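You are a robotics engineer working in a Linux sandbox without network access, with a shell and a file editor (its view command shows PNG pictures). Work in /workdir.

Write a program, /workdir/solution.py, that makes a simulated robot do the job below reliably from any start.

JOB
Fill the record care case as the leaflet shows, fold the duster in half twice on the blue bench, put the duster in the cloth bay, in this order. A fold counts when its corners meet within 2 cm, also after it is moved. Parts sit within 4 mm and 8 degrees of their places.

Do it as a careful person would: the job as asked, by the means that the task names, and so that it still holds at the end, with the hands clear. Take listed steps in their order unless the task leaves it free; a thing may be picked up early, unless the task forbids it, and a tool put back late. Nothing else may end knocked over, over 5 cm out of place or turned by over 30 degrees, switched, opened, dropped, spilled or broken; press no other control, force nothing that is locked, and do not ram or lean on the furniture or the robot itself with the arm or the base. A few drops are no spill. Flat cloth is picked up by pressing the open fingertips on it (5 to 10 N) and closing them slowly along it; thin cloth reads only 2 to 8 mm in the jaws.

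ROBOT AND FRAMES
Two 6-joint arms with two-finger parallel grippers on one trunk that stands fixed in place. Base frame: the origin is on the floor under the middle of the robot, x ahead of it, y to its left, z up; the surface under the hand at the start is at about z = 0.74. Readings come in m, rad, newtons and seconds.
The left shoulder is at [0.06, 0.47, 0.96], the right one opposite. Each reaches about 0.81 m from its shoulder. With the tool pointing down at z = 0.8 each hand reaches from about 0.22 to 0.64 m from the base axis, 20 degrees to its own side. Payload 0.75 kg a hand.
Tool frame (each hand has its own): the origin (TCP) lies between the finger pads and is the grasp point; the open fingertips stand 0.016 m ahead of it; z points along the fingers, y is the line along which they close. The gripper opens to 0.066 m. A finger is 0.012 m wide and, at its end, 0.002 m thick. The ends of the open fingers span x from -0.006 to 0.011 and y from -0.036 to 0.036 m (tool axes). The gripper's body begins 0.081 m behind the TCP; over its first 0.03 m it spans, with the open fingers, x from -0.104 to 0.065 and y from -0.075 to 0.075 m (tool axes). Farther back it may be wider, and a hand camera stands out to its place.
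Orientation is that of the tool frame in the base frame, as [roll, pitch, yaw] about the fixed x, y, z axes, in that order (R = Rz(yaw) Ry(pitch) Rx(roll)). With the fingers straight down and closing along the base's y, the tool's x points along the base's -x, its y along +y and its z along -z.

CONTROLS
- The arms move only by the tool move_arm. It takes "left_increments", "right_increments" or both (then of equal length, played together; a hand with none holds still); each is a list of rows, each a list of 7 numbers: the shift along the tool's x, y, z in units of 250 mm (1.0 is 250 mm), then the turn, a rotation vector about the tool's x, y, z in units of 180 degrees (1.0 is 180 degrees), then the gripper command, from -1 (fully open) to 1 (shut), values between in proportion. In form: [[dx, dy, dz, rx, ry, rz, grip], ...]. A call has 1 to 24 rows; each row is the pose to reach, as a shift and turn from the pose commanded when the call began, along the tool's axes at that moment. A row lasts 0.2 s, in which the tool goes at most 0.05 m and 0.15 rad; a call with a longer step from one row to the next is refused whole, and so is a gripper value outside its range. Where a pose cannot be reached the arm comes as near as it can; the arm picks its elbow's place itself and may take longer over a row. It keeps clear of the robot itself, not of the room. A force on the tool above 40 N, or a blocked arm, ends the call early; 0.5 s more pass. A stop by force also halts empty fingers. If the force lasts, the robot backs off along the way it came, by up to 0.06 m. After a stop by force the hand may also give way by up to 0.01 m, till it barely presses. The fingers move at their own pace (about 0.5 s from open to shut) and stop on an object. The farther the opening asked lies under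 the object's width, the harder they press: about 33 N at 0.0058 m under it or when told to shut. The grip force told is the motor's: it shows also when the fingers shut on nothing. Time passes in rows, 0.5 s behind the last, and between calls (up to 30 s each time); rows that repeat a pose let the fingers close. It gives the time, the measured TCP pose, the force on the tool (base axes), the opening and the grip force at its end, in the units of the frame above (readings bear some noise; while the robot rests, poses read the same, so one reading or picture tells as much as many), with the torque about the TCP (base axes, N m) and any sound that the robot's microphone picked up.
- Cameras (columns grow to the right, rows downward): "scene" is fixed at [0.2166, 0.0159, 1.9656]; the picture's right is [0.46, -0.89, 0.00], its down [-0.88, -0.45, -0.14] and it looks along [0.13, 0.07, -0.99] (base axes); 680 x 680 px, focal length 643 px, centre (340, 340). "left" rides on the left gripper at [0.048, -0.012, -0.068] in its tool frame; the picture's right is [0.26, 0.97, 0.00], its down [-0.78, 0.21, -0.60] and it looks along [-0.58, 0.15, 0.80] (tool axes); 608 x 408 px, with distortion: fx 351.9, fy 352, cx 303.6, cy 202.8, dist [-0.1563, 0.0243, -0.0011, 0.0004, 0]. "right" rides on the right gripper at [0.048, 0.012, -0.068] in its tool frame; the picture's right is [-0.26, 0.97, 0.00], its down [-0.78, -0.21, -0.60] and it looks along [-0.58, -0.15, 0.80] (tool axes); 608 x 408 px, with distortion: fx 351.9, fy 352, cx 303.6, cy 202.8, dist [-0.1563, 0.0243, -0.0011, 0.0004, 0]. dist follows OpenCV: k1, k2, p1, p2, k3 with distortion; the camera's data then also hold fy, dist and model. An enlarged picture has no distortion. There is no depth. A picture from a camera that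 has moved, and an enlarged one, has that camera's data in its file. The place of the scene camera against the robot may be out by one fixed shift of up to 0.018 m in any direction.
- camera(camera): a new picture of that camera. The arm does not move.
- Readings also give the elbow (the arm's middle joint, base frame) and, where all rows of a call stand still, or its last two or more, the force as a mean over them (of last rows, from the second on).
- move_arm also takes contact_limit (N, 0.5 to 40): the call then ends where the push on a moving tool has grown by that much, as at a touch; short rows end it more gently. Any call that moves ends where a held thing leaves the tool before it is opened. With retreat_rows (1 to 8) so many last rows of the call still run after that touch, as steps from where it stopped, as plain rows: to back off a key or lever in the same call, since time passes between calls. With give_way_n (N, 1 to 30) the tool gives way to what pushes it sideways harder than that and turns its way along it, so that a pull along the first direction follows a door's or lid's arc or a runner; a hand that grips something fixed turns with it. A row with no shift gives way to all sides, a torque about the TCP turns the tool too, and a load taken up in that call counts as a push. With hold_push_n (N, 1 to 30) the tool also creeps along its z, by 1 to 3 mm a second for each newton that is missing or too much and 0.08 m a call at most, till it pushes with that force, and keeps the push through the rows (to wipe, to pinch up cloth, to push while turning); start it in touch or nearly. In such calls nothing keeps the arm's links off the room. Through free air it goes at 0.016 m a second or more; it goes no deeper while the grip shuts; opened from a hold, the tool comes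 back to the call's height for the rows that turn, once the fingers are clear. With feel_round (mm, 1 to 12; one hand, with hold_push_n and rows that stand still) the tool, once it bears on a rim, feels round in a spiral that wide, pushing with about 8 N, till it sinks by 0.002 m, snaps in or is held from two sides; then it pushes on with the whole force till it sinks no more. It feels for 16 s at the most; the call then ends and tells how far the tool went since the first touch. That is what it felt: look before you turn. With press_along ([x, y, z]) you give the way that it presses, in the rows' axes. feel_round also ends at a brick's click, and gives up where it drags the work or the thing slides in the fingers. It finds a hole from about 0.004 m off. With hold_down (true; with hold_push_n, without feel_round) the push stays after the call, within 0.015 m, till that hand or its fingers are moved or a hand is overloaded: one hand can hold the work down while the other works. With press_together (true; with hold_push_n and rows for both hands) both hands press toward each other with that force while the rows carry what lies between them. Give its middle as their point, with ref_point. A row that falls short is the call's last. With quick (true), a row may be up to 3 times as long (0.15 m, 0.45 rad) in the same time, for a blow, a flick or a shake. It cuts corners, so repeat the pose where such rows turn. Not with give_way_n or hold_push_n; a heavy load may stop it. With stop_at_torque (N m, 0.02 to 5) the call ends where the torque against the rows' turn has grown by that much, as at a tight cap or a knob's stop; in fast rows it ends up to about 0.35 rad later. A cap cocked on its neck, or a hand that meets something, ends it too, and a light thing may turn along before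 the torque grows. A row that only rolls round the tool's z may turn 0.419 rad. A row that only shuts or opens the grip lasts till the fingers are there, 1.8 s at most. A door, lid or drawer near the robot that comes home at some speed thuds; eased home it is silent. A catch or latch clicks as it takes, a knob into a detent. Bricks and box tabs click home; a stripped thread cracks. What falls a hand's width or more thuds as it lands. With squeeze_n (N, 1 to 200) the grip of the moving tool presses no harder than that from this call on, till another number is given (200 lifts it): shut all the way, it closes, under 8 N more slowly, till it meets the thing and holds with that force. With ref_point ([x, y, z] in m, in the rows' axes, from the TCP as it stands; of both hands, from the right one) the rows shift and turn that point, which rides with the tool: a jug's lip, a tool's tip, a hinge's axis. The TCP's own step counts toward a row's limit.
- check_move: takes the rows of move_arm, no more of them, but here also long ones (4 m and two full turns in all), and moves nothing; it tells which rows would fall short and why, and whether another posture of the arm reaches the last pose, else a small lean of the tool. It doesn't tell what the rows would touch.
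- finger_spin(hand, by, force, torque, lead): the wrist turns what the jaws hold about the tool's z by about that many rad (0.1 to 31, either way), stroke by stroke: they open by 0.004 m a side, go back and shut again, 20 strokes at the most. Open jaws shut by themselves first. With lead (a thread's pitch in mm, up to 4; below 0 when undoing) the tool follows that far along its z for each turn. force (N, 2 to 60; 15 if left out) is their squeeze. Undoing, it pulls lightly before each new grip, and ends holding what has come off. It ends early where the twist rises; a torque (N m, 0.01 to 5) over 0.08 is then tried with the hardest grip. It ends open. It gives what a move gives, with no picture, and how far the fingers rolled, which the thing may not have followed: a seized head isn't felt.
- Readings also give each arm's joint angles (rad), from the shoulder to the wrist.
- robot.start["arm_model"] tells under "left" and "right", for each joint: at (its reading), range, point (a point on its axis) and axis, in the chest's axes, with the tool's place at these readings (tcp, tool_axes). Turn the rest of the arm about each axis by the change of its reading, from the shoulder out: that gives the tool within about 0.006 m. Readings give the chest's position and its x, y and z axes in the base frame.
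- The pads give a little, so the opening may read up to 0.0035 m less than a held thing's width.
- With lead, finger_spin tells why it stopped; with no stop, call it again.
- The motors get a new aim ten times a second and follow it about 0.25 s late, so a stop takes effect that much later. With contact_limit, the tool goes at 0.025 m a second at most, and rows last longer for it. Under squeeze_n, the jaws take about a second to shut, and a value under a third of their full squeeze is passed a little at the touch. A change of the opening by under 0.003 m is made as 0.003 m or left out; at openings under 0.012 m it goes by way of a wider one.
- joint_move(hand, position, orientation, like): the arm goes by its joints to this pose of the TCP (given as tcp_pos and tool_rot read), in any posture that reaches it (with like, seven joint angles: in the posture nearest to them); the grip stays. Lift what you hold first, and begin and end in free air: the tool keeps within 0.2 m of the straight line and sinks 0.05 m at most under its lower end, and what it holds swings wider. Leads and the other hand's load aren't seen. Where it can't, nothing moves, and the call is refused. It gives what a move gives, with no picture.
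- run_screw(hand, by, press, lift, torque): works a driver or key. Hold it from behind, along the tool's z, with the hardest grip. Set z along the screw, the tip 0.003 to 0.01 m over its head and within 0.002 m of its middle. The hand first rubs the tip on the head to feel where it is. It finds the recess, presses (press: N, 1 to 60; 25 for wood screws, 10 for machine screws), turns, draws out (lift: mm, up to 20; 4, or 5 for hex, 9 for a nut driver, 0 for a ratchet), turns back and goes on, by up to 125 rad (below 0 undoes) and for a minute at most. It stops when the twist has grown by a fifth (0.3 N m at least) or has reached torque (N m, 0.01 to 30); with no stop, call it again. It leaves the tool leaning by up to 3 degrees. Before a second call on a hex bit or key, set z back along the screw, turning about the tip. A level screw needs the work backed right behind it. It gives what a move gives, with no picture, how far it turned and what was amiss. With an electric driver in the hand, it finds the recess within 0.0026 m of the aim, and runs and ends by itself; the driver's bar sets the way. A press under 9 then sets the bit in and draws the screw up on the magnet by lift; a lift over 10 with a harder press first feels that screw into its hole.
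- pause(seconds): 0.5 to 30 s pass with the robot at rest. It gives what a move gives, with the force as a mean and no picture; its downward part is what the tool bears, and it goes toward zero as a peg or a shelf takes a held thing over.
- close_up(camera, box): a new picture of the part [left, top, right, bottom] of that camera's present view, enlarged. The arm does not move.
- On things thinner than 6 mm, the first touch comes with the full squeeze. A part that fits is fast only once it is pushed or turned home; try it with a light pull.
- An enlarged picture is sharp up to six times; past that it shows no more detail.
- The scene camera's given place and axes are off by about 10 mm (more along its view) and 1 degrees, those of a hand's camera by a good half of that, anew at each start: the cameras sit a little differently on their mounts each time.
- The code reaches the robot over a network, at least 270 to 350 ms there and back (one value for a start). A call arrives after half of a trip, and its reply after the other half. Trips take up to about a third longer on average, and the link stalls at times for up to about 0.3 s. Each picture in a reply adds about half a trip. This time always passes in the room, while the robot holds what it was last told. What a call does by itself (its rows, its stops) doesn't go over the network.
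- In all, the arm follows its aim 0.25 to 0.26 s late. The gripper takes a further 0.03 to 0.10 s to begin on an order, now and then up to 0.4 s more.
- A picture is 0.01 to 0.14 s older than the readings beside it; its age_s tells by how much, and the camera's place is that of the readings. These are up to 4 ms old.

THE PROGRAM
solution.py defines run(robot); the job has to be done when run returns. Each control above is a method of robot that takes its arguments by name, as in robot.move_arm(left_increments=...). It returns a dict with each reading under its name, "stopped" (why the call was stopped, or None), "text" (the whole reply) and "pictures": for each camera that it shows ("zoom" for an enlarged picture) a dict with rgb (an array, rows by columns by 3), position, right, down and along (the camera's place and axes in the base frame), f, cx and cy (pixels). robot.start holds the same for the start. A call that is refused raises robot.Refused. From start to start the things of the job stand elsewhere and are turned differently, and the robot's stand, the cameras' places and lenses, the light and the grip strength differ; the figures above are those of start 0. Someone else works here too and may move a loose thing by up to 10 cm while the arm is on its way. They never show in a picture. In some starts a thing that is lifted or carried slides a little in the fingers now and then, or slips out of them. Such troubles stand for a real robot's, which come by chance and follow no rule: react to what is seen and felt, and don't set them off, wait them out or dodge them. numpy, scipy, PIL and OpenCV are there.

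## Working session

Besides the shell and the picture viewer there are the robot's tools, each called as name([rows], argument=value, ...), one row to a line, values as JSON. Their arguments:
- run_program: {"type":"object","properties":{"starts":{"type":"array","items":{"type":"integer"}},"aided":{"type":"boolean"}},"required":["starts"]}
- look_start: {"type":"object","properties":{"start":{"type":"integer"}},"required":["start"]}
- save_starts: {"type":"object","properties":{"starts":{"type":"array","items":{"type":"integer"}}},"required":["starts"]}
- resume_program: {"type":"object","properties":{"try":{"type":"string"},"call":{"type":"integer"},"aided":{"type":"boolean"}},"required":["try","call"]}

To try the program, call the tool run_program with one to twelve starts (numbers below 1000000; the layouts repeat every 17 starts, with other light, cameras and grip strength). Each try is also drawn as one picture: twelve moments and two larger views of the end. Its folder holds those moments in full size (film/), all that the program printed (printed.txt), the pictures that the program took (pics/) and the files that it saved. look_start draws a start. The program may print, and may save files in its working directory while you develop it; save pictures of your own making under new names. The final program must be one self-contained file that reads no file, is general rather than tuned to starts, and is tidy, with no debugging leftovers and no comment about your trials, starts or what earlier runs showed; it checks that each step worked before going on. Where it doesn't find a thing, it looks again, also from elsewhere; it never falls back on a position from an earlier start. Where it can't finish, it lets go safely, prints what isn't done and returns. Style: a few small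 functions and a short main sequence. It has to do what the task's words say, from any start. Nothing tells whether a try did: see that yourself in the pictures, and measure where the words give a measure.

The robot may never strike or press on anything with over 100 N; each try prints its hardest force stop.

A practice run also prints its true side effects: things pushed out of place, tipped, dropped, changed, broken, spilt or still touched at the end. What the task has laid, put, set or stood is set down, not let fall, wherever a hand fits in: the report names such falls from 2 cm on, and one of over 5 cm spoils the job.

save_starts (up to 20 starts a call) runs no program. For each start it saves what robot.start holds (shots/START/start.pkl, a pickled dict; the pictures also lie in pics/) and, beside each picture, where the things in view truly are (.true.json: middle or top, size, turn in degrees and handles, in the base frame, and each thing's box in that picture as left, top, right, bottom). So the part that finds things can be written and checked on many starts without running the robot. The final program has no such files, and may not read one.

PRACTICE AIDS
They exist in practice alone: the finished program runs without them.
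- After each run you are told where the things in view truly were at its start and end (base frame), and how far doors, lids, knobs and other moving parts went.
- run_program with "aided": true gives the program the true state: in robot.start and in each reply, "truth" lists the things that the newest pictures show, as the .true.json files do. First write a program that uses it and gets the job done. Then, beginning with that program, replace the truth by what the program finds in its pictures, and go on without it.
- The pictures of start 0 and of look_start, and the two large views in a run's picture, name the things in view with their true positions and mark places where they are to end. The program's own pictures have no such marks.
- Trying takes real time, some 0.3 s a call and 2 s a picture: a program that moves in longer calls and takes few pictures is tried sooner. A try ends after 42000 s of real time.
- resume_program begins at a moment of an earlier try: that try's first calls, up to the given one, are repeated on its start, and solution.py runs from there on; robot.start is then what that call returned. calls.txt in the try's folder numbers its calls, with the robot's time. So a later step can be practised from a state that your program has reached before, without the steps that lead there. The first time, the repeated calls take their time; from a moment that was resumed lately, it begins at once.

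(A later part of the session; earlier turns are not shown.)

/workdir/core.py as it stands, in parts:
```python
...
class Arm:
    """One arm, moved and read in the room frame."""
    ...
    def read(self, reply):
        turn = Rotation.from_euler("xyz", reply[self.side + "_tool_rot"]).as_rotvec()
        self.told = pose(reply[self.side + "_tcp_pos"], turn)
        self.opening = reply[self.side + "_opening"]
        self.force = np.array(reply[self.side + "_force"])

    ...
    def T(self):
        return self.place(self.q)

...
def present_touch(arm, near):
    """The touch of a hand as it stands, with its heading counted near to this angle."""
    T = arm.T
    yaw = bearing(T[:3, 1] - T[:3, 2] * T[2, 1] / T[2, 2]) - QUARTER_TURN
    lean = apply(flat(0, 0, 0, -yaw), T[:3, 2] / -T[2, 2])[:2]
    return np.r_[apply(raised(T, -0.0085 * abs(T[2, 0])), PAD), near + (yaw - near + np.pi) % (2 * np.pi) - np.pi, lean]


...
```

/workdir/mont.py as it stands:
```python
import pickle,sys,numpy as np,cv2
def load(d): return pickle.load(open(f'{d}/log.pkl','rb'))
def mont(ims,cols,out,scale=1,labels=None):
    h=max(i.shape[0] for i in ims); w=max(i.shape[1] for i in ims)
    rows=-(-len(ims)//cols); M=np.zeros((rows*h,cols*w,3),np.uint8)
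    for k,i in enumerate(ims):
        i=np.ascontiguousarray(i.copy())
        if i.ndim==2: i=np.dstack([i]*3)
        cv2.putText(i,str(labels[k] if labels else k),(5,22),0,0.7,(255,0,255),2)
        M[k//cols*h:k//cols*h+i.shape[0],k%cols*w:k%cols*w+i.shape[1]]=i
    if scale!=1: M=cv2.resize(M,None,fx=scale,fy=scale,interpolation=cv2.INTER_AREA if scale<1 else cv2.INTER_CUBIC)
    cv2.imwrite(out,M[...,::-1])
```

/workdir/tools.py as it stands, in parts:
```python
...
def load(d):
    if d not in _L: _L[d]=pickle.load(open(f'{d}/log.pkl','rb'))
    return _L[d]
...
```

```bash
cd /workdir && cat src/35_scene.py src/40_plan.py
```

```text
# ---------------------------------------------------------------- what stands where

SURE, LIKELY = 1.1, 0.85  # least match for a part to count as seen: anywhere, and where it is expected
UPRIGHT = np.cos(np.radians(8))


def hide(view, points, hidden=1):
    """Mark what lies in and just round these points' outline as not seen, or as seen."""
    pixels = np.clip(view.project(points.reshape(-1, 3)), -3000, 3000).astype(np.int32)
    hull = cv2.convexHull(pixels)
    cv2.fillConvexPoly(view.hidden, hull, hidden)
    cv2.polylines(view.hidden, [hull], True, hidden, 5 if hidden else 13)


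def without(view, places):
    """A copy of the view in which these parts are blanked out."""
    other = copy(view)
    other.hidden = view.hidden.copy()
    for part, T in places.items():
        hide(other, apply(T, part.mesh))
    return other


class Scene:
    """The case, the parts and the leaflet, as the fixed camera shows them once it is levelled on the case."""

    def __init__(self, robot):
        self.robot, self.places = robot, {}
        self.whole = View(robot.camera(camera="scene")["pictures"]["scene"])
        guess = match_case(self.whole, (0.45, -0.1), 0.45, np.radians(np.arange(-180, 180, 4)))
        view = self.zoom(guess[:3, 3], 0.23)
        seen, share, _ = fit_case(view, guess, sigma=(0.02, 0.02, 0.02, 0.02, 0.02, 0.1))
        if share < 0.6:
            raise Unfinished("the case was not found")
        self.case = flat(seen[0, 3], seen[1, 3], BENCH, heading(seen))
        self.whole.T = self.case @ inv(seen) @ view.T

    def zoom(self, point, half):
        """An enlarged picture of what lies within half of a point."""
        size = np.array(self.whole.rgb.shape[1::-1])
        reach = min(half * self.whole.focal[0] / np.linalg.norm(point - self.whole.T[:3, 3]), size.min() / 2 - 2)
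        middle = np.clip(self.whole.project(np.asarray(point)), reach, size - reach)
        box = np.r_[middle - reach, middle + reach].round().astype(int).tolist()
        view = View(self.robot.close_up(camera="scene", box=box)["pictures"]["zoom"])
        view.T = self.whole.T
        return view

    def pocket(self, part):
        return self.case @ flat(*POCKETS[part.name][0], FLOOR, np.pi / 2)

    def seated(self, part):
        if part not in self.places:
            return False
        off = inv(self.pocket(part)) @ self.places[part]
        return np.linalg.norm(off[:3, 3]) < 0.0035 and off[2, 2] > UPRIGHT and (part.round or np.cos(part.symmetry * heading(off)) > 0.85)

    def find_case(self, view):
        """Follow the case if it has been moved, with the parts in it."""
        planar, before = (0.01, 0.01, 1e-5, 1e-5, 1e-5, 0.05), self.case
        case, share, _ = fit_case(without(view, self.places), before, planar, (6, 4, 2.5, 1.5))
        if share < 0.6:
            guess = match_case(view, before[:2, 3], 0.16, heading(before) + np.radians(np.arange(-60, 61, 3)))
            case, share, _ = fit_case(view, guess, planar)
        if share < 0.4:
            raise Unfinished("the case was not found")
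        self.case = case
        for part, T in self.places.items():
            if support(before, T[:3, 3]) > BENCH:
                self.places[part] = case @ inv(before) @ T

    def find_leaflet(self, view):
        """The outline of the leaflet on the bench: the largest patch of paper beyond the case."""
        cell, self.leaflet = 0.004, None
        xs, ys = np.arange(0.3, 1.0, cell), self.case[1, 3] + np.arange(-0.6, 0.6, cell)
        points = lift(grid(xs, ys), BENCH)
        pixels = view.project(points).reshape(len(xs), len(ys), 2)
        tints = view.tints(pixels)
        paper = (tints[..., 2] > 0.25) & (np.abs(tints[..., :2] - (0.2, -0.25)) < (0.1, 0.15)).all(-1) & view.shows(pixels)
        paper &= (outside(CASE, 0.04, apply(inv(self.case), points)) > 0).reshape(paper.shape)
        paper = cv2.morphologyEx(paper.astype(np.uint8), cv2.MORPH_CLOSE, np.ones((3, 3)))
        cv2.drawContours(paper, cv2.findContours(paper, cv2.RETR_EXTERNAL, cv2.CHAIN_APPROX_NONE)[0], -1, 1, -1)
        paper = cv2.morphologyEx(paper, cv2.MORPH_OPEN, cv2.getStructuringElement(cv2.MORPH_ELLIPSE, (13, 13)))
        patches = cv2.findContours(paper, cv2.RETR_EXTERNAL, cv2.CHAIN_APPROX_NONE)[0]
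        if patches:
            self.leaflet = ConvexHull(max(patches, key=cv2.contourArea)[:, 0, ::-1] * cell + (xs[0], ys[0])).equations

    def find_bare(self, view):
        """Spots with nothing but blue bench round them."""
        cell = 0.004
        xs, ys = np.arange(0.2, 0.75, cell), self.case[1, 3] + np.arange(-0.5, 0.5, cell)
        points = lift(grid(xs, ys), BENCH).reshape(len(xs), len(ys), 3)
        pixels = view.project(points)
        blue = (np.abs(view.tints(pixels)) < (0.08, 0.08, 0.4)).all(-1) & view.shows(pixels)
        blue = cv2.erode(blue.astype(np.uint8), np.ones((21, 21)), borderValue=0)
        self.bare = points[::6, ::6][blue[::6, ::6] > 0]

    def off_leaflet(self, points):
        return np.ones(len(points)) if self.leaflet is None else (lift(points[:, :2], 1) @ self.leaflet.T).max(1)

    def find_part(self, view, part):
        """Its pose, looked for where it was, then upright elsewhere, then toppled; None if it is not seen."""
        others = {other: T for other, T in self.places.items() if other is not part}

        def free(points):
            gaps = [np.linalg.norm(points[:, :2] - apply(T, other.middle)[:2], axis=1) - 0.015 for other, T in others.items()]
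            return np.min(gaps + [self.off_leaflet(points)], axis=0) > 0

        def fit(T):
            sunk = T[2, 2] > UPRIGHT and within(TRAY, apply(inv(self.case), T[:3, 3])) > 0 and T[2, 3] < BENCH + FOAM - 0.003
            return fit_part(view, part.sunk() if sunk else part, T, 0.003 if sunk else 0.006)

        fits = [fit(self.places[part])] if part in self.places else []
        for upright in (True, False):
            if not any(match > SURE for _, match in fits):
                fits += map(fit, search_part(view, part, self.case, free, upright))
        T, match = max(fits, key=lambda pair: pair[1], default=(None, 0))
        expected = part in self.places and np.linalg.norm((T - self.places[part])[:3, 3]) < 0.008
        return T if match > (LIKELY if expected else SURE) else None

    def find_parts(self, view, parts):
        """Note where these parts are; gives those that the view does not show."""
        missing = []
        for part in parts:
            T = self.find_part(view, part)
            if T is None:
                missing.append(part)
            else:
                self.places[part] = T
        return missing

    def clearance(self, points, ignore=()):
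        """The least distance from these points to the case's walls, the leaflet and the parts."""
        local = apply(inv(self.case), points)
        walls = np.max([outside(CASE, 0, local), within(TRAY, local), within(BAY, local), local[:, 2] - RIM], axis=0)
        gaps = [walls.min(), (self.off_leaflet(points) + 0.3 * local[:, 2]).min() - 0.008]
        return min(gaps + [part.distance(apply(inv(T), points)).min() for part, T in self.places.items() if part not in ignore])


# ---------------------------------------------------------------- planning a move

EASE = 0.003  # how far each finger opens to let go
PAD = np.array([0.0025, 0, 0.016])  # between the fingertips
BODY = np.vstack([  # the undersides of the rail, the motor and the camera, in the tool frame
    grid(np.linspace(-0.03, 0.034, 7), np.linspace(-0.075, 0.075, 15), [-0.065]),
    grid(np.linspace(-0.105, -0.04, 7), np.linspace(-0.075, 0.075, 15), [-0.081]),
    grid([-0.105, 0.065], np.linspace(-0.075, 0.075, 15), [-0.081, -0.11]),
    grid([0.045, 0.056, 0.067], np.linspace(-0.025, 0.025, 5), [-0.066])])


@cache
def hand_points(opening):
    """Points all over the gripper, in the tool frame."""
    points = [BODY]
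    for share in np.linspace(0, 1, 11) ** 1.3:
        half = np.array([0.0085 + 0.0215 * share, 0.0015 + 0.0125 * share])
        ring = np.vstack([outline(half, 0, 0.007)[0], grid((-1, 1), (-1, 1)) * half]) + (PAD[0], opening / 2 + half[1])
        points += [lift(ring * (1, side), PAD[2] - 0.061 * share) for side in (-1, 1)]
    return np.vstack(points)


def hand_room(scene, T, opening, part):
    """How far the gripper at T stays from everything but this part."""
    points = apply(T, hand_points(round(opening, 3)))
    return min(scene.clearance(points, [part]), points[:len(BODY), 2].min() - BENCH - FLOOR)


def crowding(room):
    return np.inf if room < 0.0015 else 60 * max(0.009 - room, 0) + 2 * max(0.03 - room, 0)


def strain(arm, T):
    """How awkward it is for the arm to work at T and above it."""
    if not (arm.reaches(T) and arm.reaches(raised(T, 0.05))):
        return np.inf
    q = arm.joints(T)
    return 0.1 * q[3] ** 2 + 0.02 * q[5] ** 2 + max(0.95 - q[2], 0) + max(0.7 - q[2], 0) + max(0.6 - q[4], 0)


def effort(arm, T, part):
    """How hard it is for the shoulder to lift the part at T."""
    torque = moments(arm.joints(T) + arm.errors[:6], part.load)[1]
    return np.inf if torque > 11.2 else max(torque - 10.2, 0)


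Grasp = namedtuple("Grasp", "cost arm T opening held")  # held: the part in the tool frame once the jaws are shut
Move = namedtuple("Move", "cost part grasp goal put")  # put: the step that takes it to its goal


def grasp_pose(part, place, yaw, tilt, along, low):
    """Tool pose with the fingertips no lower than low over the part's foot."""
    touch = min(0.008, (part.band[1] - low) / 2)
    height = low + touch * np.cos(tilt) + 0.0085 * abs(np.sin(tilt))
    return tool(apply(place, (along, 0, height)), yaw, tilt) @ pose((0, 0, touch) - PAD)


def grasps(scene, arms, part, direct, lifting=True):
    """The ways to take a part where it stands, the best first. As they shut, the jaws turn it by the skew."""
    place, found = scene.places[part], []
    alongs = (0, -0.014, 0.014, -0.027, 0.027) if part.long else (0,)
    skews = (0,) if part.round else (0, -0.15, 0.15) if direct else (0, -0.15, 0.15, -0.3, 0.3, -0.45, 0.45)
    low = part.band[0] if direct or part.band[0] > 0.015 else part.band[0] - 0.005
    for arm, turn, along, skew in product(arms, range(part.symmetry), alongs, skews):
        yaw, known = heading(place) + 2 * np.pi * turn / part.symmetry, len(found)
        for tilt in np.arange(0, 0.5 if direct else 0.92, 0.06):
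            T = grasp_pose(part, place, yaw + skew, tilt, along, low)
            cost = strain(arm, T) + tilt + 1.2 * abs(skew) + 10 * abs(along) + (effort(arm, T, part) if lifting else 0)
            for gap in (0.009, 0.0055) if cost < np.inf and len(found) < known + 6 else ():
                opening = min(part.width / np.cos(skew) + 0.035 * abs(np.tan(skew)) + 2 * gap, OPEN)
                room = hand_room(scene, T, opening, part)
                if room > 0.003:
                    held = inv(grasp_pose(part, place, yaw, tilt, along, low)) @ place
                    found.append(Grasp(cost + crowding(room) + 40 * (0.009 - gap), arm, T, opening, held))
    return sorted(found, key=lambda grasp: grasp.cost)


def best_move(scene, part, options, goals, limit, put):
    """The best grasp and pose to set the part down at, below a limit of cost; goals are pairs of cost and pose."""
    best = Move(limit, part, None, None, put)
    for grasp, (cost, goal) in product(options[:40], goals):
        cost += grasp.cost
        if cost < best.cost and np.linalg.norm(goal[:2, 3] - grasp.arm.foot[:2, 3]) < 0.76:
            T = goal @ inv(grasp.held)
            cost += strain(grasp.arm, T) + effort(grasp.arm, T, part)
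            cost += crowding(hand_room(scene, T, part.width + 2 * EASE, part)) if cost < best.cost else 0
            best = Move(cost, part, grasp, goal, put) if cost < best.cost else best
    return best


def best_drag(scene, arms, part):
    """The best way to slide a part that is too heavy to lift where it stands toward the arm."""
    place, best = scene.places[part], Move(-0.008, part, None, None, drag)
    body = apply(place, part.mesh[:, ::3].reshape(-1, 3))
    for grasp, angle in product(grasps(scene, arms, part, False, False)[:24], np.arange(-1.2, 1.21, 0.15)):
        inward = np.r_[grasp.arm.foot[:2, 3] - place[:2, 3], 0]
        awkward = 0.005 * grasp.cost + 0.02 * max(1 - grasp.arm.joints(grasp.T)[2], 0)
        for length in np.arange(0.01, 0.2, 0.01):
            shift = pose(apply(flat(0, 0, 0, angle), length * unit(inward)))
            room = min(hand_room(scene, shift @ grasp.T, part.width + 2 * EASE, part), scene.clearance(apply(shift, body), [part]) - 0.004)
            if room < 0.006 or not grasp.arm.reaches(shift @ grasp.T):
                break
            awkward = max(awkward, 0.012 - room)
            cost = awkward + 0.05 * length + max(np.linalg.norm(inward - shift[:3, 3]), 0.56) - np.linalg.norm(inward)
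            best = Move(cost, part, grasp, shift @ place, drag) if cost < best.cost else best
    return best


def turned(place, count):
    return [place @ flat(0, 0, 0, 2 * np.pi * k / count) for k in range(count)]


def resting_places(scene, arms, part):
    """Free places in the bay and on the bench, cheapest where the arm next to the pockets can take the part well."""
    shoulder = min((arm.foot[:2, 3] for arm in arms), key=lambda s: np.linalg.norm(s - scene.pocket(part)[:2, 3]))
    bay = apply(scene.case, lift(grid(*[np.linspace(-0.054, 0.054, 5)] * 2) + BAY[0], FLOOR))
    spots, in_bay = [], within(BAY, apply(inv(scene.case), scene.places[part][:3, 3])) > 0
    for spot in scene.bare if in_bay else np.vstack([bay, scene.bare]):
        room = scene.clearance(spot[None] + (0, 0, 0.005), [part]) - part.size
        far = np.linalg.norm(spot[:2] - shoulder)
        way = np.linalg.norm(spot[:2] - scene.places[part][:2, 3])
        if room > 0.012 and way > 0.04 and 0.33 < far < 0.65:
            spots.append((8 * max(0.05 - room, 0) + 6 * max(far - 0.54, 0) + way + 0.3 * (spot[2] > BENCH), spot))
    return [(cost, T) for cost, spot in sorted(spots, key=lambda spot: spot[0]) for T in turned(pose(spot), 18)]


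def in_the_way(scene, arms, part):
    """The loose part that stands most in the way: of the best grasp on this one, or else in the bay."""
    alone = copy(scene)
    alone.places = {other: T for other, T in scene.places.items() if other is part or scene.seated(other)}
    options, others = grasps(alone, arms, part, False, False), set(scene.places) - set(alone.places)
    if not (options and others):
        raise Unfinished("the %s is out of reach" % part.name)
    needed = apply(scene.case, [(*BAY[0], RIM)]) if grasps(scene, arms, part, False) else apply(options[0].T, hand_points(OPEN))
    return min(others, key=lambda other: other.distance(apply(inv(scene.places[other]), needed)).min())


def plan_move(scene, arms, part):
    """The next move: the part to its pocket, else to a better place, else one that is in its way to another place."""
    pockets = [(0, T) for T in turned(scene.pocket(part), part.symmetry)]
    direct = best_move(scene, part, grasps(scene, arms, part, True), pockets, np.inf, insert)
    for _ in range(3):
        if direct.cost < 1.0:
            return direct
        moves = [best_drag(scene, arms, part)] if part.load > 2 and support(scene.case, scene.places[part][:3, 3]) == BENCH else []
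        moves += [best_move(scene, part, grasps(scene, arms, part, False), resting_places(scene, arms, part), direct.cost - 0.5, set_down), direct]
        for move in moves:
            if move.grasp:
                return move
        part = in_the_way(scene, arms, part)
    raise Unfinished("there is no room for the hand at the %s" % part.name)
```

```bash
cd /workdir && cat src/50_pack.py; echo ------; cat dev.py | tail -150 | head -5; ls; cat build.sh; cat trc.py; cat e43.py; cat e41.py; cat tr.py
```

```text
# ---------------------------------------------------------------- packing the case

SLIDE = 0.02  # room under a carried part, as it may slide down in the fingers


def travel(scene, arm, goal, part=None, held=None):
    """Go to a pose, up, across and down, no higher than it takes to pass over everything."""
    points = hand_points(round(arm.grip if part is None else part.width, 3))
    if part is not None:
        points = np.vstack([points, apply(held, part.mesh[::2, ::3]).reshape(-1, 3)])
    start, pace, arm.trim = arm.T, 1 / (1 + 0.5 * arm.load), np.zeros(6)
    room = 0.012 if part is None else SLIDE
    for level in BENCH + np.arange(0.015, 0.25, 0.012):
        ends = [raised(T, max(level - apply(T, points)[:, 2].min(), 0)) for T in (start, goal)]
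        path = sweep(*map(arm.joints, ends), pace)
        between = [arm.place(q) for q in np.linspace(arm.joints(ends[0]), path[-1], int(3 * len(path) * pace) + 2)]
        if all(scene.clearance(cloud, [part]) > room and cloud[:, 2].min() > BENCH + room for cloud in (apply(T, points) for T in between)):
            break
    arm.follow(arm.line(start, ends[0], 0.015 * pace) + path + arm.line(ends[1], goal, 0.015 * pace))


def park(scene, arm):
    travel(scene, arm, arm.parking())


def survey(scene, arms):
    """Look where everything stands; what the fixed camera does not show is looked for with the hands' cameras."""
    view = scene.zoom(apply(scene.case, (0.15, 0, 0)), 0.38)
    scene.find_case(view)
    scene.find_leaflet(view)
    scene.find_bare(view)
    missing = scene.find_parts(view, PARTS)
    if missing:
        raise Unfinished("the %s was not found" % missing[0].name)


def see_part(scene, arm, part, guess):
    """The part on its surface as the hand camera sees it now."""
    T, match = fit_part(arm.look(), part, guess, 0.004, rise=0.001)
    if match < LIKELY or np.linalg.norm(T[:3, 3] - guess[:3, 3]) > 0.008:
        raise Retry("the %s is not where it was" % part.name)
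    return T


def see_held(view, arm, part, held):
    """The part in the tool frame, also where it has slid up or down in the fingers."""
    view, points = without(view, {}), apply(held, part.mesh).reshape(-1, 3)
    hide(view, apply(arm.T, points[np.abs(points[:, 1]) < part.width / 2 + 0.002]), 0)
    tilt = 0.06 if part.long else 0.015
    steady = fit_part(view, part, arm.T @ held, 0.002, tilt, rise=0.001)
    slides = [fit_part(view, part, raised(arm.T @ held, z), 0.0015, tilt, rise=0.003) for z in np.arange(-0.02, 0.01, 0.004)]
    slid = max(slides, key=lambda fit: fit[1])
    return inv(arm.T) @ (slid if slid[1] > steady[1] + 0.15 else steady)[0]


def see_case(scene, view, guess, places):
    """The case as the hand camera sees it now, if enough of it shows beside these parts."""
    view = without(view, places)
    if len(edge_pixels(view, case_edges, guess)[0]) < 60:
        return guess
    case, share, _ = fit_case(view, guess, (0.003, 0.003, 0.002, 0.006, 0.006, 0.01), (12, 8, 5, 3, 2, 2))
    if share < 0.5:
        raise Retry("the case is not where it was")
    return case


def take(scene, part, grasp):
    """Shut the jaws on a part, looking at it again on the way."""
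    arm, place = grasp.arm, scene.places[part]
    relative, arm.grip = inv(place) @ grasp.T, grasp.opening
    rise = apply(place, part.mesh)[..., 2].max() + 0.012 - apply(grasp.T, hand_points(OPEN))[:, 2].min()
    backs = [pose(rise * (np.array([0, 0, 1]) - share * np.r_[grasp.T[:2, 2], 0])) for share in (1, 0.5, 0)]
    back = max(backs, key=lambda back: min(hand_room(scene, blend(np.eye(4), back, k) @ grasp.T, grasp.opening, part) for k in (0.3, 0.6, 1)).clip(max=0.007))
    travel(scene, arm, back @ grasp.T)
    seen = see_part(scene, arm, part, place)
    T = raised(seen, place[2, 3] - seen[2, 3]) @ relative
    arm.settle(back @ T, blend(np.eye(4), back, 0.7) @ T, 0.002)
    arm.settle(blend(np.eye(4), back, 0.7) @ T, T, 0.0018)
    arm.stay([part.width + 0.004, 0, 0, 0])
    if abs(arm.opening - part.width) > 0.005:
        raise Retry("the jaws missed the %s" % part.name)
    arm.load = part.load
    return inv(arm.T) @ T @ grasp.held


def let_go(scene, arm, part):
    arm.load = 0.0
    arm.follow([arm.q])
    arm.stay([part.width + 2 * EASE] * 3)
    arm.move(raised(arm.T, 0.035), step=0.008)


def set_down(scene, arm, part, held, goal):
    """Stand the held part on the bench or in the bay."""
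    travel(scene, arm, raised(goal, SLIDE) @ inv(held), part, held)
    T = goal @ inv(see_held(arm.look(), arm, part, held))
    arm.lower(raised(T, 0.012), raised(T, -0.001))
    scene.places[part] = goal
    let_go(scene, arm, part)


def drag(scene, arm, part, held, goal):
    """Slide the held part over the bench."""
    arm.load = part.load / 2
    try:
        arm.move(pose(np.r_[(goal - arm.T @ held)[:2, 3], 0]) @ arm.T, step=0.004)
    finally:
        scene.places[part] = arm.T @ held
    let_go(scene, arm, part)


def nearest_turn(part, goal, T):
    """The goal, turned about its axis as much like T as the part's shape allows."""
    turn, step = heading(inv(goal) @ T), 2 * np.pi / part.symmetry
    return goal @ flat(0, 0, 0, turn if part.round else step * np.round(turn / step))


def shifted(T, ahead, aside, up):
    """The tool pose T shifted on the level, across and along its closing line, and up."""
    left = unit(T[:3, 1] * (1, 1, 0))
    return pose(ahead * np.cross(left, (0, 0, 1)) + aside * left + (0, 0, up)) @ T


def sink(arm, T, bottom):
    """Lower a part into its pocket, from where T has it on the floor; tells whether it went in.

    One that catches with its edge tips in; it is then pushed on toward its lower end.
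    """
    if arm.lower(raised(T, DEPTH + 0.01), raised(T, DEPTH - 0.0055))[2] > 0.003:
        return False
    return any(arm.lower(shifted(T, ahead, 0, DEPTH - 0.0055 + abs(ahead)), shifted(T, ahead / 2, 0, bottom))[2] < 0.0035
               for ahead in (0, 0.0025, -0.0025))


def insert(scene, arm, part, held, goal):
    """Bring the held part over its pocket by what the hand camera sees, and feel round till it goes in."""
    case, local = scene.case, inv(scene.case) @ goal
    others = {other: inv(case) @ T for other, T in scene.places.items() if other is not part}
    travel(scene, arm, raised(goal, DEPTH + SLIDE) @ inv(held), part, held)
    for ahead, aside in np.array([(3, 0), (11, 0), (-6, 0), (3, 9), (3, -9), (3, 0), (19, 0), (-14, 0)]) / 10000:
        view = arm.look()
        held = see_held(view, arm, part, held)
        case = see_case(scene, view, case, {**{other: case @ T for other, T in others.items()}, part: arm.T @ held})
        T = shifted(nearest_turn(part, case @ local, arm.T @ held) @ inv(held), ahead, aside, 0)
        arm.settle(raised(T, DEPTH + 0.015), raised(T, DEPTH + 0.004), 0.0006)
        tips = apply(inv(case) @ T, hand_points(round(part.width, 3)))[:, 2].min()
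        if sink(arm, T, max(FOAM + 0.0005 - tips, -0.001)):
            scene.places[part] = goal
            return let_go(scene, arm, part)
        arm.move(raised(T, DEPTH + 0.012), step=0.004)
    raise Retry("the %s does not go in" % part.name)


def withdraw(scene, arm, part, held):
    """After a step has failed: stand a part that is still held where it was, and park the hand."""
    if held is not None and abs(arm.opening - part.width) < 0.005:
        T = scene.places[part] @ inv(held)
        if np.linalg.norm((arm.T - T)[:2, 3]) > 0.008:
            travel(scene, arm, raised(T, SLIDE), part, held)
        arm.move(T, step=0.003)
    let_go(scene, arm, part)
    park(scene, arm)
    arm.jump(arm.parking())


def pack(scene, arms):
    """Put the parts in their pockets, in the order of the leaflet."""
    for _ in range(40):
        survey(scene, arms)
        waiting = [part for part in PARTS if not scene.seated(part)]
        if not waiting:
            return
        move, held = plan_move(scene, arms, waiting[0]), None
        try:
            held = take(scene, move.part, move.grasp)
            move.put(scene, move.grasp.arm, move.part, held, move.goal)
            park(scene, move.grasp.arm)
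        except Retry:
            withdraw(scene, move.grasp.arm, move.part, held)
    raise Unfinished("the %s is not in its pocket" % waiting[0].name)
------

# ======== development harness (not part of the final program)
import pickle, time, traceback, sys
LOG=[]; NOTE=open('notes.txt','w')
np.set_printoptions(precision=4,suppress=True,linewidth=200)
__pycache__
build.sh
cache
case0.py
cl.py
cl.sh
core.py
cs.sh
dev.py
e1.py
e10.py
e11.py
e12.py
e13.py
e14.py
e15.py
e16.py
e17.py
e18.py
e19.py
e2.py
e20.py
e21.py
e22.py
e23.py
e24.py
e25.py
e26.py
e27.py
e28.py
e29.py
e3.py
e30.py
e31.py
e32.py
e33.py
e4.py
e40.py
e41.py
e42.py
e43.py
e5.py
e6.py
e7.py
e8.py
e9.py
fin.py
fit1.pkl
fit2.pkl
kin0.py
kin1.py
lib0.py
mont.py
ms.sh
o1.txt
o2.txt
ov.py
pics
prof.py
runs
sc.sh
shots
show.py
sm.sh
solution.py
src
start0
t1.py
t10.py
t11.py
t12.py
t13.py
t14.py
t15.py
t2.py
t20.py
t21.py
t22.py
t23.py
t24.py
t25.py
t26.py
t27.py
t28.py
t3.py
t4.py
t5.py
t6.py
t7.py
t8.py
t9.py
tools.py
tr.py
trc.py
v
vis0.py
#!/bin/bash
# build.sh [experiment.py] : src -> solution.py (with the harness if an experiment is named)
cd /workdir; cat src/*.py > core.py
if [ -n "$1" ]; then cat core.py dev.py "$@" > solution.py; else cp core.py solution.py; fi
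python3 -m py_compile solution.py

# tracing wrappers for the cloth
def mm(v): return (np.asarray(v)*1000).round(1)
def mi(v): return str((np.asarray(v)*1000).round().astype(int).tolist()).replace(' ','')
def wrap(name,after=None,before=None,owner=None):
    f=getattr(owner,name) if owner else globals()[name]
    def g(*a,**k):
        if before: before(*a,**k)
        r=f(*a,**k)
        if after: after(r,*a,**k)
        return r
    if owner: setattr(owner,name,g)
    else: globals()[name]=g
def truth_corners(robot,S): return apply(room(robot,S),np.array(thing(robot,'duster')['own_corners']))
def tcorners(S,label='',half=0.26,at=(0.02,0.26,0)):
    robot=S.robot; v=S.zoom(apply(S.case,at),half)
    if not robot.truth: return
    t=thing(robot,'duster'); c=truth_corners(robot,S); KEEP.setdefault('corners',{})[v.n]=c
    d=np.linalg.norm(c[:,None]-c,axis=-1)*1000
    note('TRUE',label,mi(apply(inv(S.case),c)),'d',d[np.triu_indices(4,1)].round().astype(int),'top',t['top_z']); return c
def variant(n):
    f='/workdir/cache/variant'; k=int(open(f).read()) if os.path.exists(f) else 0; open(f,'w').write(str(k+1)); note('VARIANT',k%n); return k%n
def packed(robot,pat,jump=True):
    S,L,R=resumed(robot,pat); S.places={p:S.pocket(p) for p in PARTS}; S.leaflet=None
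    if jump:
        L.jump(L.parking()); R.jump(R.parking()); S.find_leaflet(S.zoom(apply(S.case,(0.15,0,0)),0.38))
    return S,L,R
def _sd(r,S,a):
    extra=''
    if S.robot.truth:
        c=truth_corners(S.robot,S); d=np.linalg.norm(c[:,None,:2]-r[:,:2],axis=-1); extra='off '+mi(c[:,:2]-r[d.argmin(1),:2])
    note('see',a.side[0],mi(apply(inv(S.case),r)[:,:2]),'spans',mi(spans(r)),extra)
wrap('see_duster',_sd)
wrap('release',lambda r,S,arms: tcorners(S,'released'))
wrap('pinch',lambda r,S,t,o,p: note('pinched',[(a.side[0],mm(a.opening).item()) for a in t]))
wrap('press',lambda r,S,t,o,p: note('pressed',[(a.side[0],mi(present_touch(a,0)[:3]-t[a][:3]),a.force.round().tolist()) for a in t]))
wrap('slide',before=lambda S,a,s,g: note('slide',mi(apply(inv(S.case),s[:3])),s[3].round(2),'->',mi(apply(inv(S.case),g[:3])),g[3].round(2)))
wrap('in_bay',lambda r,S,a: (tcorners(S,'END',0.16,(0,0.06,0)),note('IN_BAY',r)))
wrap('release',before=lambda S,arms: sys.exc_info()[1] and note('RETRY cloth',repr(sys.exc_info()[1])[:100],[a.opening for a in arms]))
def watch(S,L,R,touches,opening,push,every=2):
    aims=press(S,touches,opening,push)
    for k,g in enumerate(np.linspace(opening,0,11)[1:].tolist()+[0]):
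        set_jaws(aims,[g]); note(mm(g),[(mm(a.opening).item(),mi(present_touch(a,0)[:3]-touches[a][:3]),a.force.round().tolist()) for a in (L,R) if a in touches])
        if k%every==0 or k>7: S.robot.close_up(camera='right',box=[150,10,450,235])
    try: carry({arm: [present_touch(arm, touch[3]) + (0, 0, 0.01, 0, 0, 0)] for arm, touch in touches.items()}, 0.004)
    except Retry as e: note(e)
    S.robot.close_up(camera='right',box=[150,10,450,235]); note(L.opening,R.opening)
def main(robot):
    S,L,R=packed(robot,'070_start9'); c=see_duster(S,L)
    touches = {R: edge_touch(see_duster(S, R), 0, 0.012), L: edge_touch(c, 2, 0.012)}
    touches[L][3] = touches[R][3]; touches[R][4], touches[L][4] = 0.5,-0.25
    watch(S,L,R,touches,0.045,16); tcorners(S)
run=harness(main)
def main(robot):
    S,L,R=setup(robot); pack(S,[L,R]); note('PACKED'); fold_and_stow(S,L,R); note('DONE')
run=harness(main)

# tracing wrappers
def short(p): return ''.join(w[0] for w in p.name.split())
def mm(v): return (np.asarray(v)*1000).round(1)
def wrap(name,after=None,before=None,owner=None):
    f=getattr(owner,name) if owner else globals()[name]
    def g(*a,**k):
        if before: before(*a,**k)
        r=f(*a,**k)
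        if after: after(r,*a,**k)
        return r
    if owner: setattr(owner,name,g)
    else: globals()[name]=g
FITS=KEEP.setdefault('fits',[]); LAST={}
def terr(a,p,T):
    if not a.robot.last.get('truth'): return ''
    t=[t for t in a.robot.last['truth'] if t['name']==p.name]
    if not t: return 'nt'
    if 'W' not in LAST: LAST['W']=KEEP['case']@inv(flat(0.4,-0.355 if thing(a.robot,'blue bench')['top'][1]<0 else -0.155,BENCH))
    c=apply(LAST['W'],t[0]['centre']); e=apply(T,p.middle)-c; y=yaw_tool(a); KEEP.setdefault('truth',[]).append((CLOCK[1],p.name,c,t[0],a.T)); return 'TRUE-ERR',mm(apply(flat(0,0,0,-y),e)).tolist()
def yaw_tool(a): u=np.cross(a.T[:3,1],(0,0,1)); return np.arctan2(u[1],u[0])
def tiltof(T): return np.degrees(np.arccos(np.clip(abs(T[2,2]),0,1))).round(1)
wrap('plan_move',lambda r,S,arms,p: note('PLAN',short(r.part),r.put.__name__,r.grasp.arm.side,'cost %.2f'%r.cost,'tilt',tiltof(r.grasp.T),'at',mm(S.places[r.part][:2,3]),'to',mm(r.goal[:3,3]),'q',np.degrees(r.grasp.arm.joints(r.goal@inv(r.grasp.held))).round()))
def _fp(r,v,p,T,*a,**k):
    LAST['m']=max(r[1],LAST.get('m',0)) if LAST.get('n')==v.n else r[1]; LAST['n']=v.n
wrap('fit_part',_fp)
wrap('see_part',lambda r,S,a,p,g: (FITS.append((LAST['n'],p.name,r)),note(' see_part',mm((r-g)[:3,3]),'m %.2f'%LAST['m'],*terr(a,p,r))))
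wrap('see_held',lambda r,v,a,p,h: (FITS.append((v.n,p.name,a.T@r)),note(' held',mm((a.T@r-a.T@h)[:3,3]),'tilt',tiltof(a.T@r),'m %.2f'%LAST['m'],'open',a.opening,*terr(a,p,a.T@r),'prior',*terr(a,p,a.T@h)[1:])))
wrap('fit_case',lambda r,*a,**k: LAST.update(share=r[1]))
wrap('see_case',lambda r,S,v,g,pl: (FITS.append((v.n,'case',r)),note(' case',mm(apply(r,(0,-0.1,0))-apply(g,(0,-0.1,0))),'tilt',tiltof(r),'share %.2f'%LAST['share'])))
wrap('move',lambda r,a,*g,**k: note('  move',mm((a.T-g[-1])[:3,3]),'z',mm(a.T[2,3]-BENCH),'F',a.force),owner=Arm)
wrap('stay',lambda r,a,g,**k: note('  jaws',mm(g[-1]),mm(a.opening)),owner=Arm)
def _sv(r,S,arms):
    KEEP.setdefault('places',{})[[v.n for v in VIEWS if v.meta['f']>700][-1]]=(S.case,{p.name:T for p,T in S.places.items()})
    note('SURVEY',[(short(p),mm((inv(S.pocket(p))@S.places[p])[:2,3]).tolist()) for p in PARTS if support(S.case,S.places[p][:3,3])>BENCH],'case',mm(S.case[:2,3]),np.degrees(heading(S.case)).round(1))
wrap('survey',_sv)

wrap('withdraw',before=lambda S,a,p,h: note('RETRY',short(p),repr(sys.exc_info()[1])[:110],'open',a.opening,traceback.extract_tb(sys.exc_info()[2])[1].name if sys.exc_info()[2] else ''))
wrap('lower',lambda r,a,s,g,*k,**kw: note('  lower',mm(r),'z',mm(a.T[2,3]-BENCH),'F',a.force),owner=Arm)
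wrap('sink',lambda r,*a: note('SINK',r))
```

```bash
cd /workdir && cat runs/072_start9/notes.txt; cat dev.py; cat cl.sh; cat e33.py | head -40
```

```text
[9 918] see l [[-110,217],[183,266],[159,412],[-137,364]] spans [[297,300],[149,149]] off [[0,1],[1,-3],[1,-4],[-1,0]]
[15 937] see r [[-112,227],[183,268],[159,412],[-136,365]] spans [[297,299],[140,147]] off [[0,1],[0,-4],[0,-5],[-1,0]]
[19 956] pressed [('r', '[3,5,5]', [-10.0, -15.0, 28.0]), ('l', '[2,-1,0]', [-10.0, 5.0, 26.0])]
[20 957] 40.5 [(39.2, '[3,-1,0]', [-10.0, 5.0, 25.0]), (40.9, '[2,5,5]', [-12.0, -15.0, 27.0])]
[22 959] 36.0 [(35.0, '[3,-1,0]', [-6.0, 4.0, 27.0]), (36.0, '[2,6,4]', [-14.0, -16.0, 25.0])]
[23 960] 31.5 [(30.4, '[3,-1,0]', [-10.0, 6.0, 26.0]), (31.1, '[1,7,4]', [-12.0, -13.0, 26.0])]
[25 962] 27.0 [(26.2, '[4,-2,0]', [-2.0, 1.0, 27.0]), (27.3, '[0,7,4]', [-4.0, -5.0, 25.0])]
[26 963] 22.5 [(21.0, '[4,-2,0]', [-6.0, 4.0, 26.0]), (22.4, '[0,8,3]', [2.0, 4.0, 24.0])]
[28 965] 18.0 [(16.8, '[4,-2,0]', [-2.0, 2.0, 26.0]), (18.5, '[0,8,3]', [-9.0, -10.0, 26.0])]
[29 971] 13.5 [(13.6, '[5,-2,0]', [-5.0, 3.0, 25.0]), (13.6, '[-1,8,3]', [-10.0, -11.0, 26.0])]
[31 973] 9.0 [(10.9, '[5,-2,0]', [-4.0, 2.0, 25.0]), (7.7, '[-2,8,2]', [4.0, 6.0, 25.0])]
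[32 978] 4.5 [(10.9, '[5,-2,0]', [-3.0, 3.0, 26.0]), (5.3, '[-1,9,2]', [-1.0, -0.0, 24.0])]
[34 981] 0.0 [(2.8, '[5,-2,0]', [-4.0, 3.0, 22.0]), (0.0, '[-1,9,2]', [6.0, 8.0, 23.0])]
[36 983] 0 [(2.8, '[6,-2,0]', [-4.0, 3.0, 23.0]), (0.0, '[-1,9,2]', [4.0, 7.0, 24.0])]
[38 986] the duster is not in the jaws
[39 986] 0.0028 0.0
[40 986] TRUE  [[115,443,2],[-112,366,1],[-113,364,1],[131,439,1]] d [240 241  17   2 254 255] top 0.769
[40 986] cpu 1.0095680740000001

# ======== development harness (not part of the final program)
import pickle, time, traceback, sys
LOG=[]; NOTE=open('notes.txt','w')
np.set_printoptions(precision=4,suppress=True,linewidth=200)
CLOCK=[0.0,0]
def note(*a): print('[%d %.0f]'%(CLOCK[1],CLOCK[0]),*a,file=NOTE,flush=True)
class Spy:
    def __init__(s,robot): s._r=robot; s.start=robot.start; s.Refused=robot.Refused; s.truth=robot.start.get('truth')
    def __getattr__(s,name):
        f=getattr(s._r,name)
        def call(**kw):
            r=f(**kw); CLOCK[1]+=1; CLOCK[0]=r.get('clock',CLOCK[0]); s.last=r
            if r.get('truth'): s.truth=list({t['name']:t for t in (s.truth or [])+r['truth']}.values())
            LOG.append(dict(n=CLOCK[1],call=name,kw=kw,r={k:v for k,v in r.items() if k!='pictures'}))
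            extra=[l for l in r['text'].split('\n') if not l.startswith(('clock','left_','right_','chest','taken')) and 'joints allow' not in l and 'times; it' not in l and 'stops so far' not in l]
            if r['stopped'] or extra: note('REPLY',name,*([r['stopped']] if r['stopped'] else extra))
            return r
        return call
VIEWS=[]
_vi=View.__init__
def _vinit(s,pic): _vi(s,pic); s.n=CLOCK[1]; VIEWS.append(s); s.meta={k:v for k,v in pic.items() if k!='rgb'}
View.__init__=_vinit
KEEP={}
def thing(robot,name): return [t for t in robot.truth if t['name']==name][0]
def harness(main):
    def run(robot):
        t0=time.process_time(); spy=Spy(robot)
        try: main(spy)
        except Exception: note(traceback.format_exc()); print(traceback.format_exc().splitlines()[-1][:150])
        finally:
            note('cpu',time.process_time()-t0)
            pickle.dump(dict(log=LOG,keep=KEEP,start={k:v for k,v in robot.start.items() if k!='pictures'},views=[dict(n=v.n,T=v.T,bench=v.bench,meta=v.meta,hidden=np.packbits(v.hidden)) for v in VIEWS]),open('log.pkl','wb'))
    return run
import os, hashlib
def setup(robot,sides=('left','right')):
    """park, find the case, calibrate (cached between dev runs)"""
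    arms={s:Arm(robot,s) for s in ('left','right')}
    for a in arms.values(): a.jump(a.parking())
    S=Scene(robot); KEEP['case']=S.case; note('case',S.case[:3,3],heading(S.case))
    for s in sides:
        a=arms[s]; calibrate(a,S.case); a.swing(a.parking()); KEEP[s+'_bench']=a.bench
        note(s,np.degrees(a.errors[:6]),a.errors[6:9]*1000,np.degrees(a.errors[9:12]),a.errors[12:15]*1000,np.degrees(a.errors[15:])); KEEP[s]=a.errors
    return S,arms['left'],arms['right']
def room(robot,S):
    """true base frame -> room frame"""
    c=thing(robot,'cloth bay'); return S.case@inv(flat(*c['top'][:2],BENCH,np.radians(c['yaw']+90))@pose((0,-0.084,0)))
def resumed(robot,pat):
    """arms and scene of an earlier try"""
    import glob
    D=pickle.load(open(sorted(glob.glob('/workdir/runs/%s*'%pat))[0]+'/log.pkl','rb')); now=robot.start
    robot.start={**D['start'],**now}; arms=[Arm(robot,s) for s in ('left','right')]
    for a in arms: a.bench=KEEP[a.side+'_bench']=D['keep'].get(a.side+'_bench'); a.errors=KEEP[a.side]=D['keep'].get(a.side,np.zeros(18)); a.grip=0 if now[a.side+'_gripper_force']>5 else min(a.opening,OPEN)
    S=Scene.__new__(Scene); S.robot=robot; S.places={}; S.case=KEEP['case']=D['keep']['case']; v=D['views'][0]
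    S.whole=View(dict(v['meta'],rgb=np.zeros((680,680,3),np.uint8))); VIEWS.pop(); S.whole.T=v['T']; KEEP['resumed']=pat
    for a in arms:
        last=[l for l in D['log'] if l['r'].get('clock')==now['clock']]
        a.aim=a.shoulder@forward(a.lead(a.q,0))
    return S,*arms
#!/bin/bash
# cl.sh N cols scale [run] : notes + montage of the last N pictures of the newest run
d=$(ls -d runs/${4:-}* | tail -1); echo $d; grep -v "  move\|cpu" $d/notes.txt | sed 's/move_arm stopped in row . //; s/; the commanded.*//' | cut -c1-170
python3 - $d $1 $2 $3 <<'P'
import sys,cv2,glob,os
from mont import mont
fs=sorted(glob.glob(sys.argv[1]+'/pics/*.png'),key=lambda f:int(os.path.basename(f).split('_')[0]))[-int(sys.argv[2]):]
ims=[cv2.imread(f)[...,::-1] for f in fs]; ims=[cv2.resize(im,(300*im.shape[1]//im.shape[0],300),interpolation=cv2.INTER_AREA) for im in ims]
mont(ims,int(sys.argv[3]),'v/a.png',labels=[os.path.basename(f)[:3] for f in fs],scale=float(sys.argv[4]))
P
def main(robot):
    V=variant(2); S,L,R=packed(robot,'034_start25'); q=np.pi/2
    look=lambda: corners(robot,S,0.2,(0,0.2,0))
    c=look(); x0,y0=apply(inv(S.case),c.mean(0))[:2]-(0.147,0.143)
    def go(*ks):
        carry({R:list(ks)}); look(); return ks[-1]
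    def key(x,y,z,yaw,al,b): return K(S,x,y,z,yaw,al*way(yaw)+b*way(yaw-q))
    n=8; op=0.042; xa=x0+0.03; gs=np.linspace(op,0.004,n)
    ks=[key(xa-(g/2 if V==0 else op/2),y0+0.015,0.0,q,0.3,0.04) for g in gs]
    Ts,aims=press(S,{R:ks[0]},op,2); q0=R.joints(Ts[R]); note('z',apply(inv(S.case),tip(R))*1000,R.force)
    for g,k in zip(gs[1:].tolist()+[0,0],ks[1:]+ks[-1:]*2):
        d=R.joints(reaching(R,at(k,0)))-q0
        jaws({R:aims[R]+d+np.array([-0.003,0,0,0,0,0])*(V==0)},[g])
    note('shut',R.opening,apply(inv(S.case),tip(R))*1000,xa,R.force); look(); R.look()
    k=go(k,key(-0.075,0.24,0.008,q,0.3,0.1),key(-0.1,0.235,0.02,q+0.2,0.35,0.1),key(-0.1,0.21,0.06,q+0.5,0.4,0.1),key(-0.08,0.16,0.065,q+0.8,0.3,0)); note(R.opening)
    k=go(k,key(-0.02,0.09,0.05,q+1.2,0.2,-0.2),key(0.062,0.025,0.014,2*q,0.1,-0.55))
    letgo(R); away(S,R)
    corners(robot,S,0.14,(0,0.084,0))
run=harness(main)
```

View /workdir/v/a.png

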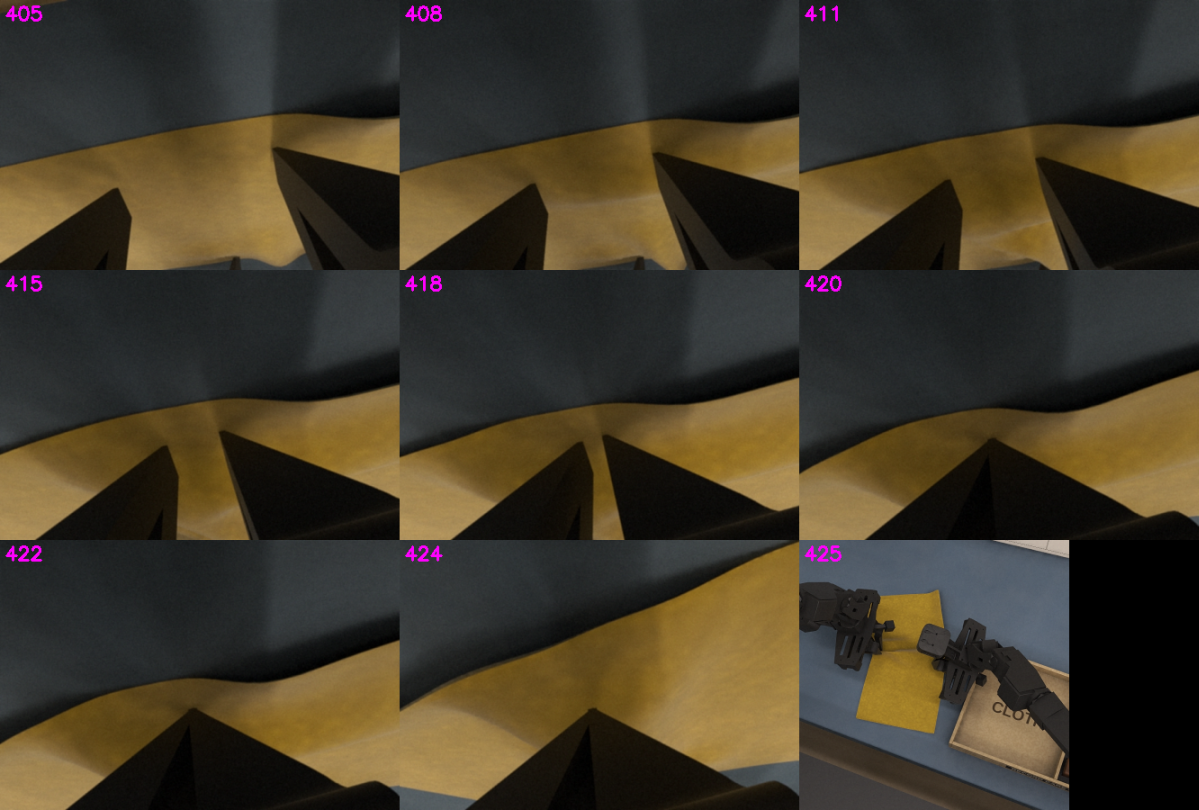

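```bash
cd /workdir && cat tools.py | head -60; cat > t30.py <<'E'
import sys,pickle,glob
from core import *
from tools import *
np.set_printoptions(precision=3,suppress=True,linewidth=200)
D=pickle.load(open(glob.glob('runs/072*')[0]+'/log.pkl','rb'))
class Rb: start=None
D0=pickle.load(open(glob.glob('runs/070_start9')[0]+'/log.pkl','rb'))
Rb.start=D0['start']
for side in ('right','left'):
    a=Arm(Rb,side); a.errors=D['keep'][side]
    for l in D['log'][17:38:3]:
        if side+'_tcp_pos' in l['r']:
            a.read(l['r']); t=present_touch(a,np.pi/2); ahead=np.array([np.cos(t[3]),np.sin(t[3]),0])
            print(side,l['n'],t,'ytilt',a.T[2,1].round(3),'M',np.array(l['r'][side+'_moment']), a.q)
E
python3 t30.py
```

```text
import pickle,glob,json,cv2,numpy as np,os
from mont import mont
from core import *
np.set_printoptions(precision=4,suppress=True,linewidth=200)
def rd(pat): return sorted(glob.glob(f'/workdir/runs/{pat}*'))
_L={}
def load(d):
    if d not in _L: _L[d]=pickle.load(open(f'{d}/log.pkl','rb'))
    return _L[d]
_M={}
def view(d,n):
    D=load(d); v=[v for v in D['views'] if v['n']==n][0]
    if d not in _M:
        fs=[f for f in sorted(glob.glob(f'{d}/pics/*.json')) if not f.endswith('true.json') and not os.path.basename(f).startswith('000')]
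        fs.sort(key=lambda f:int(os.path.basename(f).split('_')[0])); _M[d]=[(f,json.load(open(f))) for f in fs]
    ns=[l['n'] for l in D['log'] if l['call'] in ('camera','close_up')]; f=_M[d][ns.index(n)-len(ns)][0]
    V=View(dict(v['meta'],rgb=cv2.imread(f[:-5]+'.png')[...,::-1].copy())); V.T=v['T']; V.n=n; V.file=f; V.bench=v.get('bench',V.bench)
    V.hidden=np.unpackbits(v['hidden'])[:V.hidden.size].reshape(V.hidden.shape); return V
def dots(im,px,col=(0,255,0),r=10):
    for p in px: cv2.circle(im,tuple(np.clip(np.round(p*16),-1e5,1e5).astype(int).tolist()),r,col,-1,cv2.LINE_AA,4)
    return im
def overlay(v,edges,T,im=None,col=(0,255,0),r=10):
    im=np.ascontiguousarray(v.rgb.copy()) if im is None else im
    cs,_=cv2.findContours(v.hidden,0,1); cv2.drawContours(im,cs,-1,(255,0,0),1)
    return dots(im,edge_pixels(v,edges,T)[1],col,r)
class _R:
    def __init__(s,D): s.start=D['start']
def arms_of(d):
    D=load(d); src=load(rd(D['keep']['resumed'])[0]) if 'resumed' in D['keep'] else D
    r=_R(src); r.start={**src['start'],**D['start']}; A=[Arm(r,s) for s in ('left','right')]
    for a in A: a.errors=D['keep'].get(a.side,np.zeros(18))
    return A
def skeleton(a,q):
    """told-frame points with radii"""
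    T=a.shoulder@forward(q); up=a.shoulder@pose(turn=(0,0,q[0]))@pose(turn=(0,q[1]+CRANK,0))@pose((0,0,UPPER)); wr=apply(T,(0,0,-HAND))
    link=np.vstack([np.linspace(up[:3,3],wr,12),np.linspace(wr,apply(T,(0,0,-0.11)),5)])
    box=np.vstack([grid(np.linspace(-0.105,-0.04,4),np.linspace(-0.04,0.04,4),(-0.085,-0.13)),grid(np.linspace(-0.03,0.034,3),np.linspace(-0.075,0.075,7),(-0.065,-0.1)),grid([0.067],(-0.025,0.025),(-0.066,-0.1))])
    return np.vstack([link,apply(T,box)]),np.r_[np.full(len(link),0.035),np.zeros(len(box))]
def apart(L,qL,R,qR):
    (a,ra),(b,rb)=skeleton(L,qL),skeleton(R,qR); return (np.linalg.norm(a[:,None]-b,axis=-1)-ra[:,None]-rb).min()

def scene_at(d,n):
    """the scene as surveyed from the last zoom up to call n"""
    D=load(d); S=Scene.__new__(Scene); S.case=D['keep']['case']; S.places={}; S.whole=view(d,D['views'][0]['n'])
    if 'places' in D['keep']:
        k=max(k for k in D['keep']['places'] if k<=n); S.case,pl=D['keep']['places'][k]; S.places={p:pl[p.name] for p in PARTS if p.name in pl}; V=view(d,k)
    else:
        V=view(d,[v['n'] for v in D['views'] if v['n']<=n and v['meta']['f']>700][-1]); S.leaflet=None; S.find_leaflet(V); S.find_parts(V,PARTS)
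    S.find_leaflet(V); S.find_bare(V); return S,V
right 18 [ 0.418  0.13   0.786  1.716  0.715 -0.188] ytilt -0.123 M [-0.21  0.1   0.11] [ 0.882  1.059  0.815  0.495  0.788 -1.023]
right 36 [ 0.416  0.139  0.742  1.713  0.748 -0.185] ytilt -0.118 M [-0.25  0.09  0.14] [ 0.889  1.165  0.762  0.548  0.73  -1.068]
left 18 [ 0.397  0.247  0.784  1.713 -0.26  -0.009] ytilt -0.008 M [ 0.14  0.18 -0.14] [-0.533  0.436  1.925 -0.299  0.607 -1.957]
left 36 [ 0.401  0.245  0.74   1.718 -0.257 -0.008] ytilt -0.007 M [-0.06 -0.1  -0.02] [-0.534  0.555  1.91  -0.349  0.51  -1.902]
```

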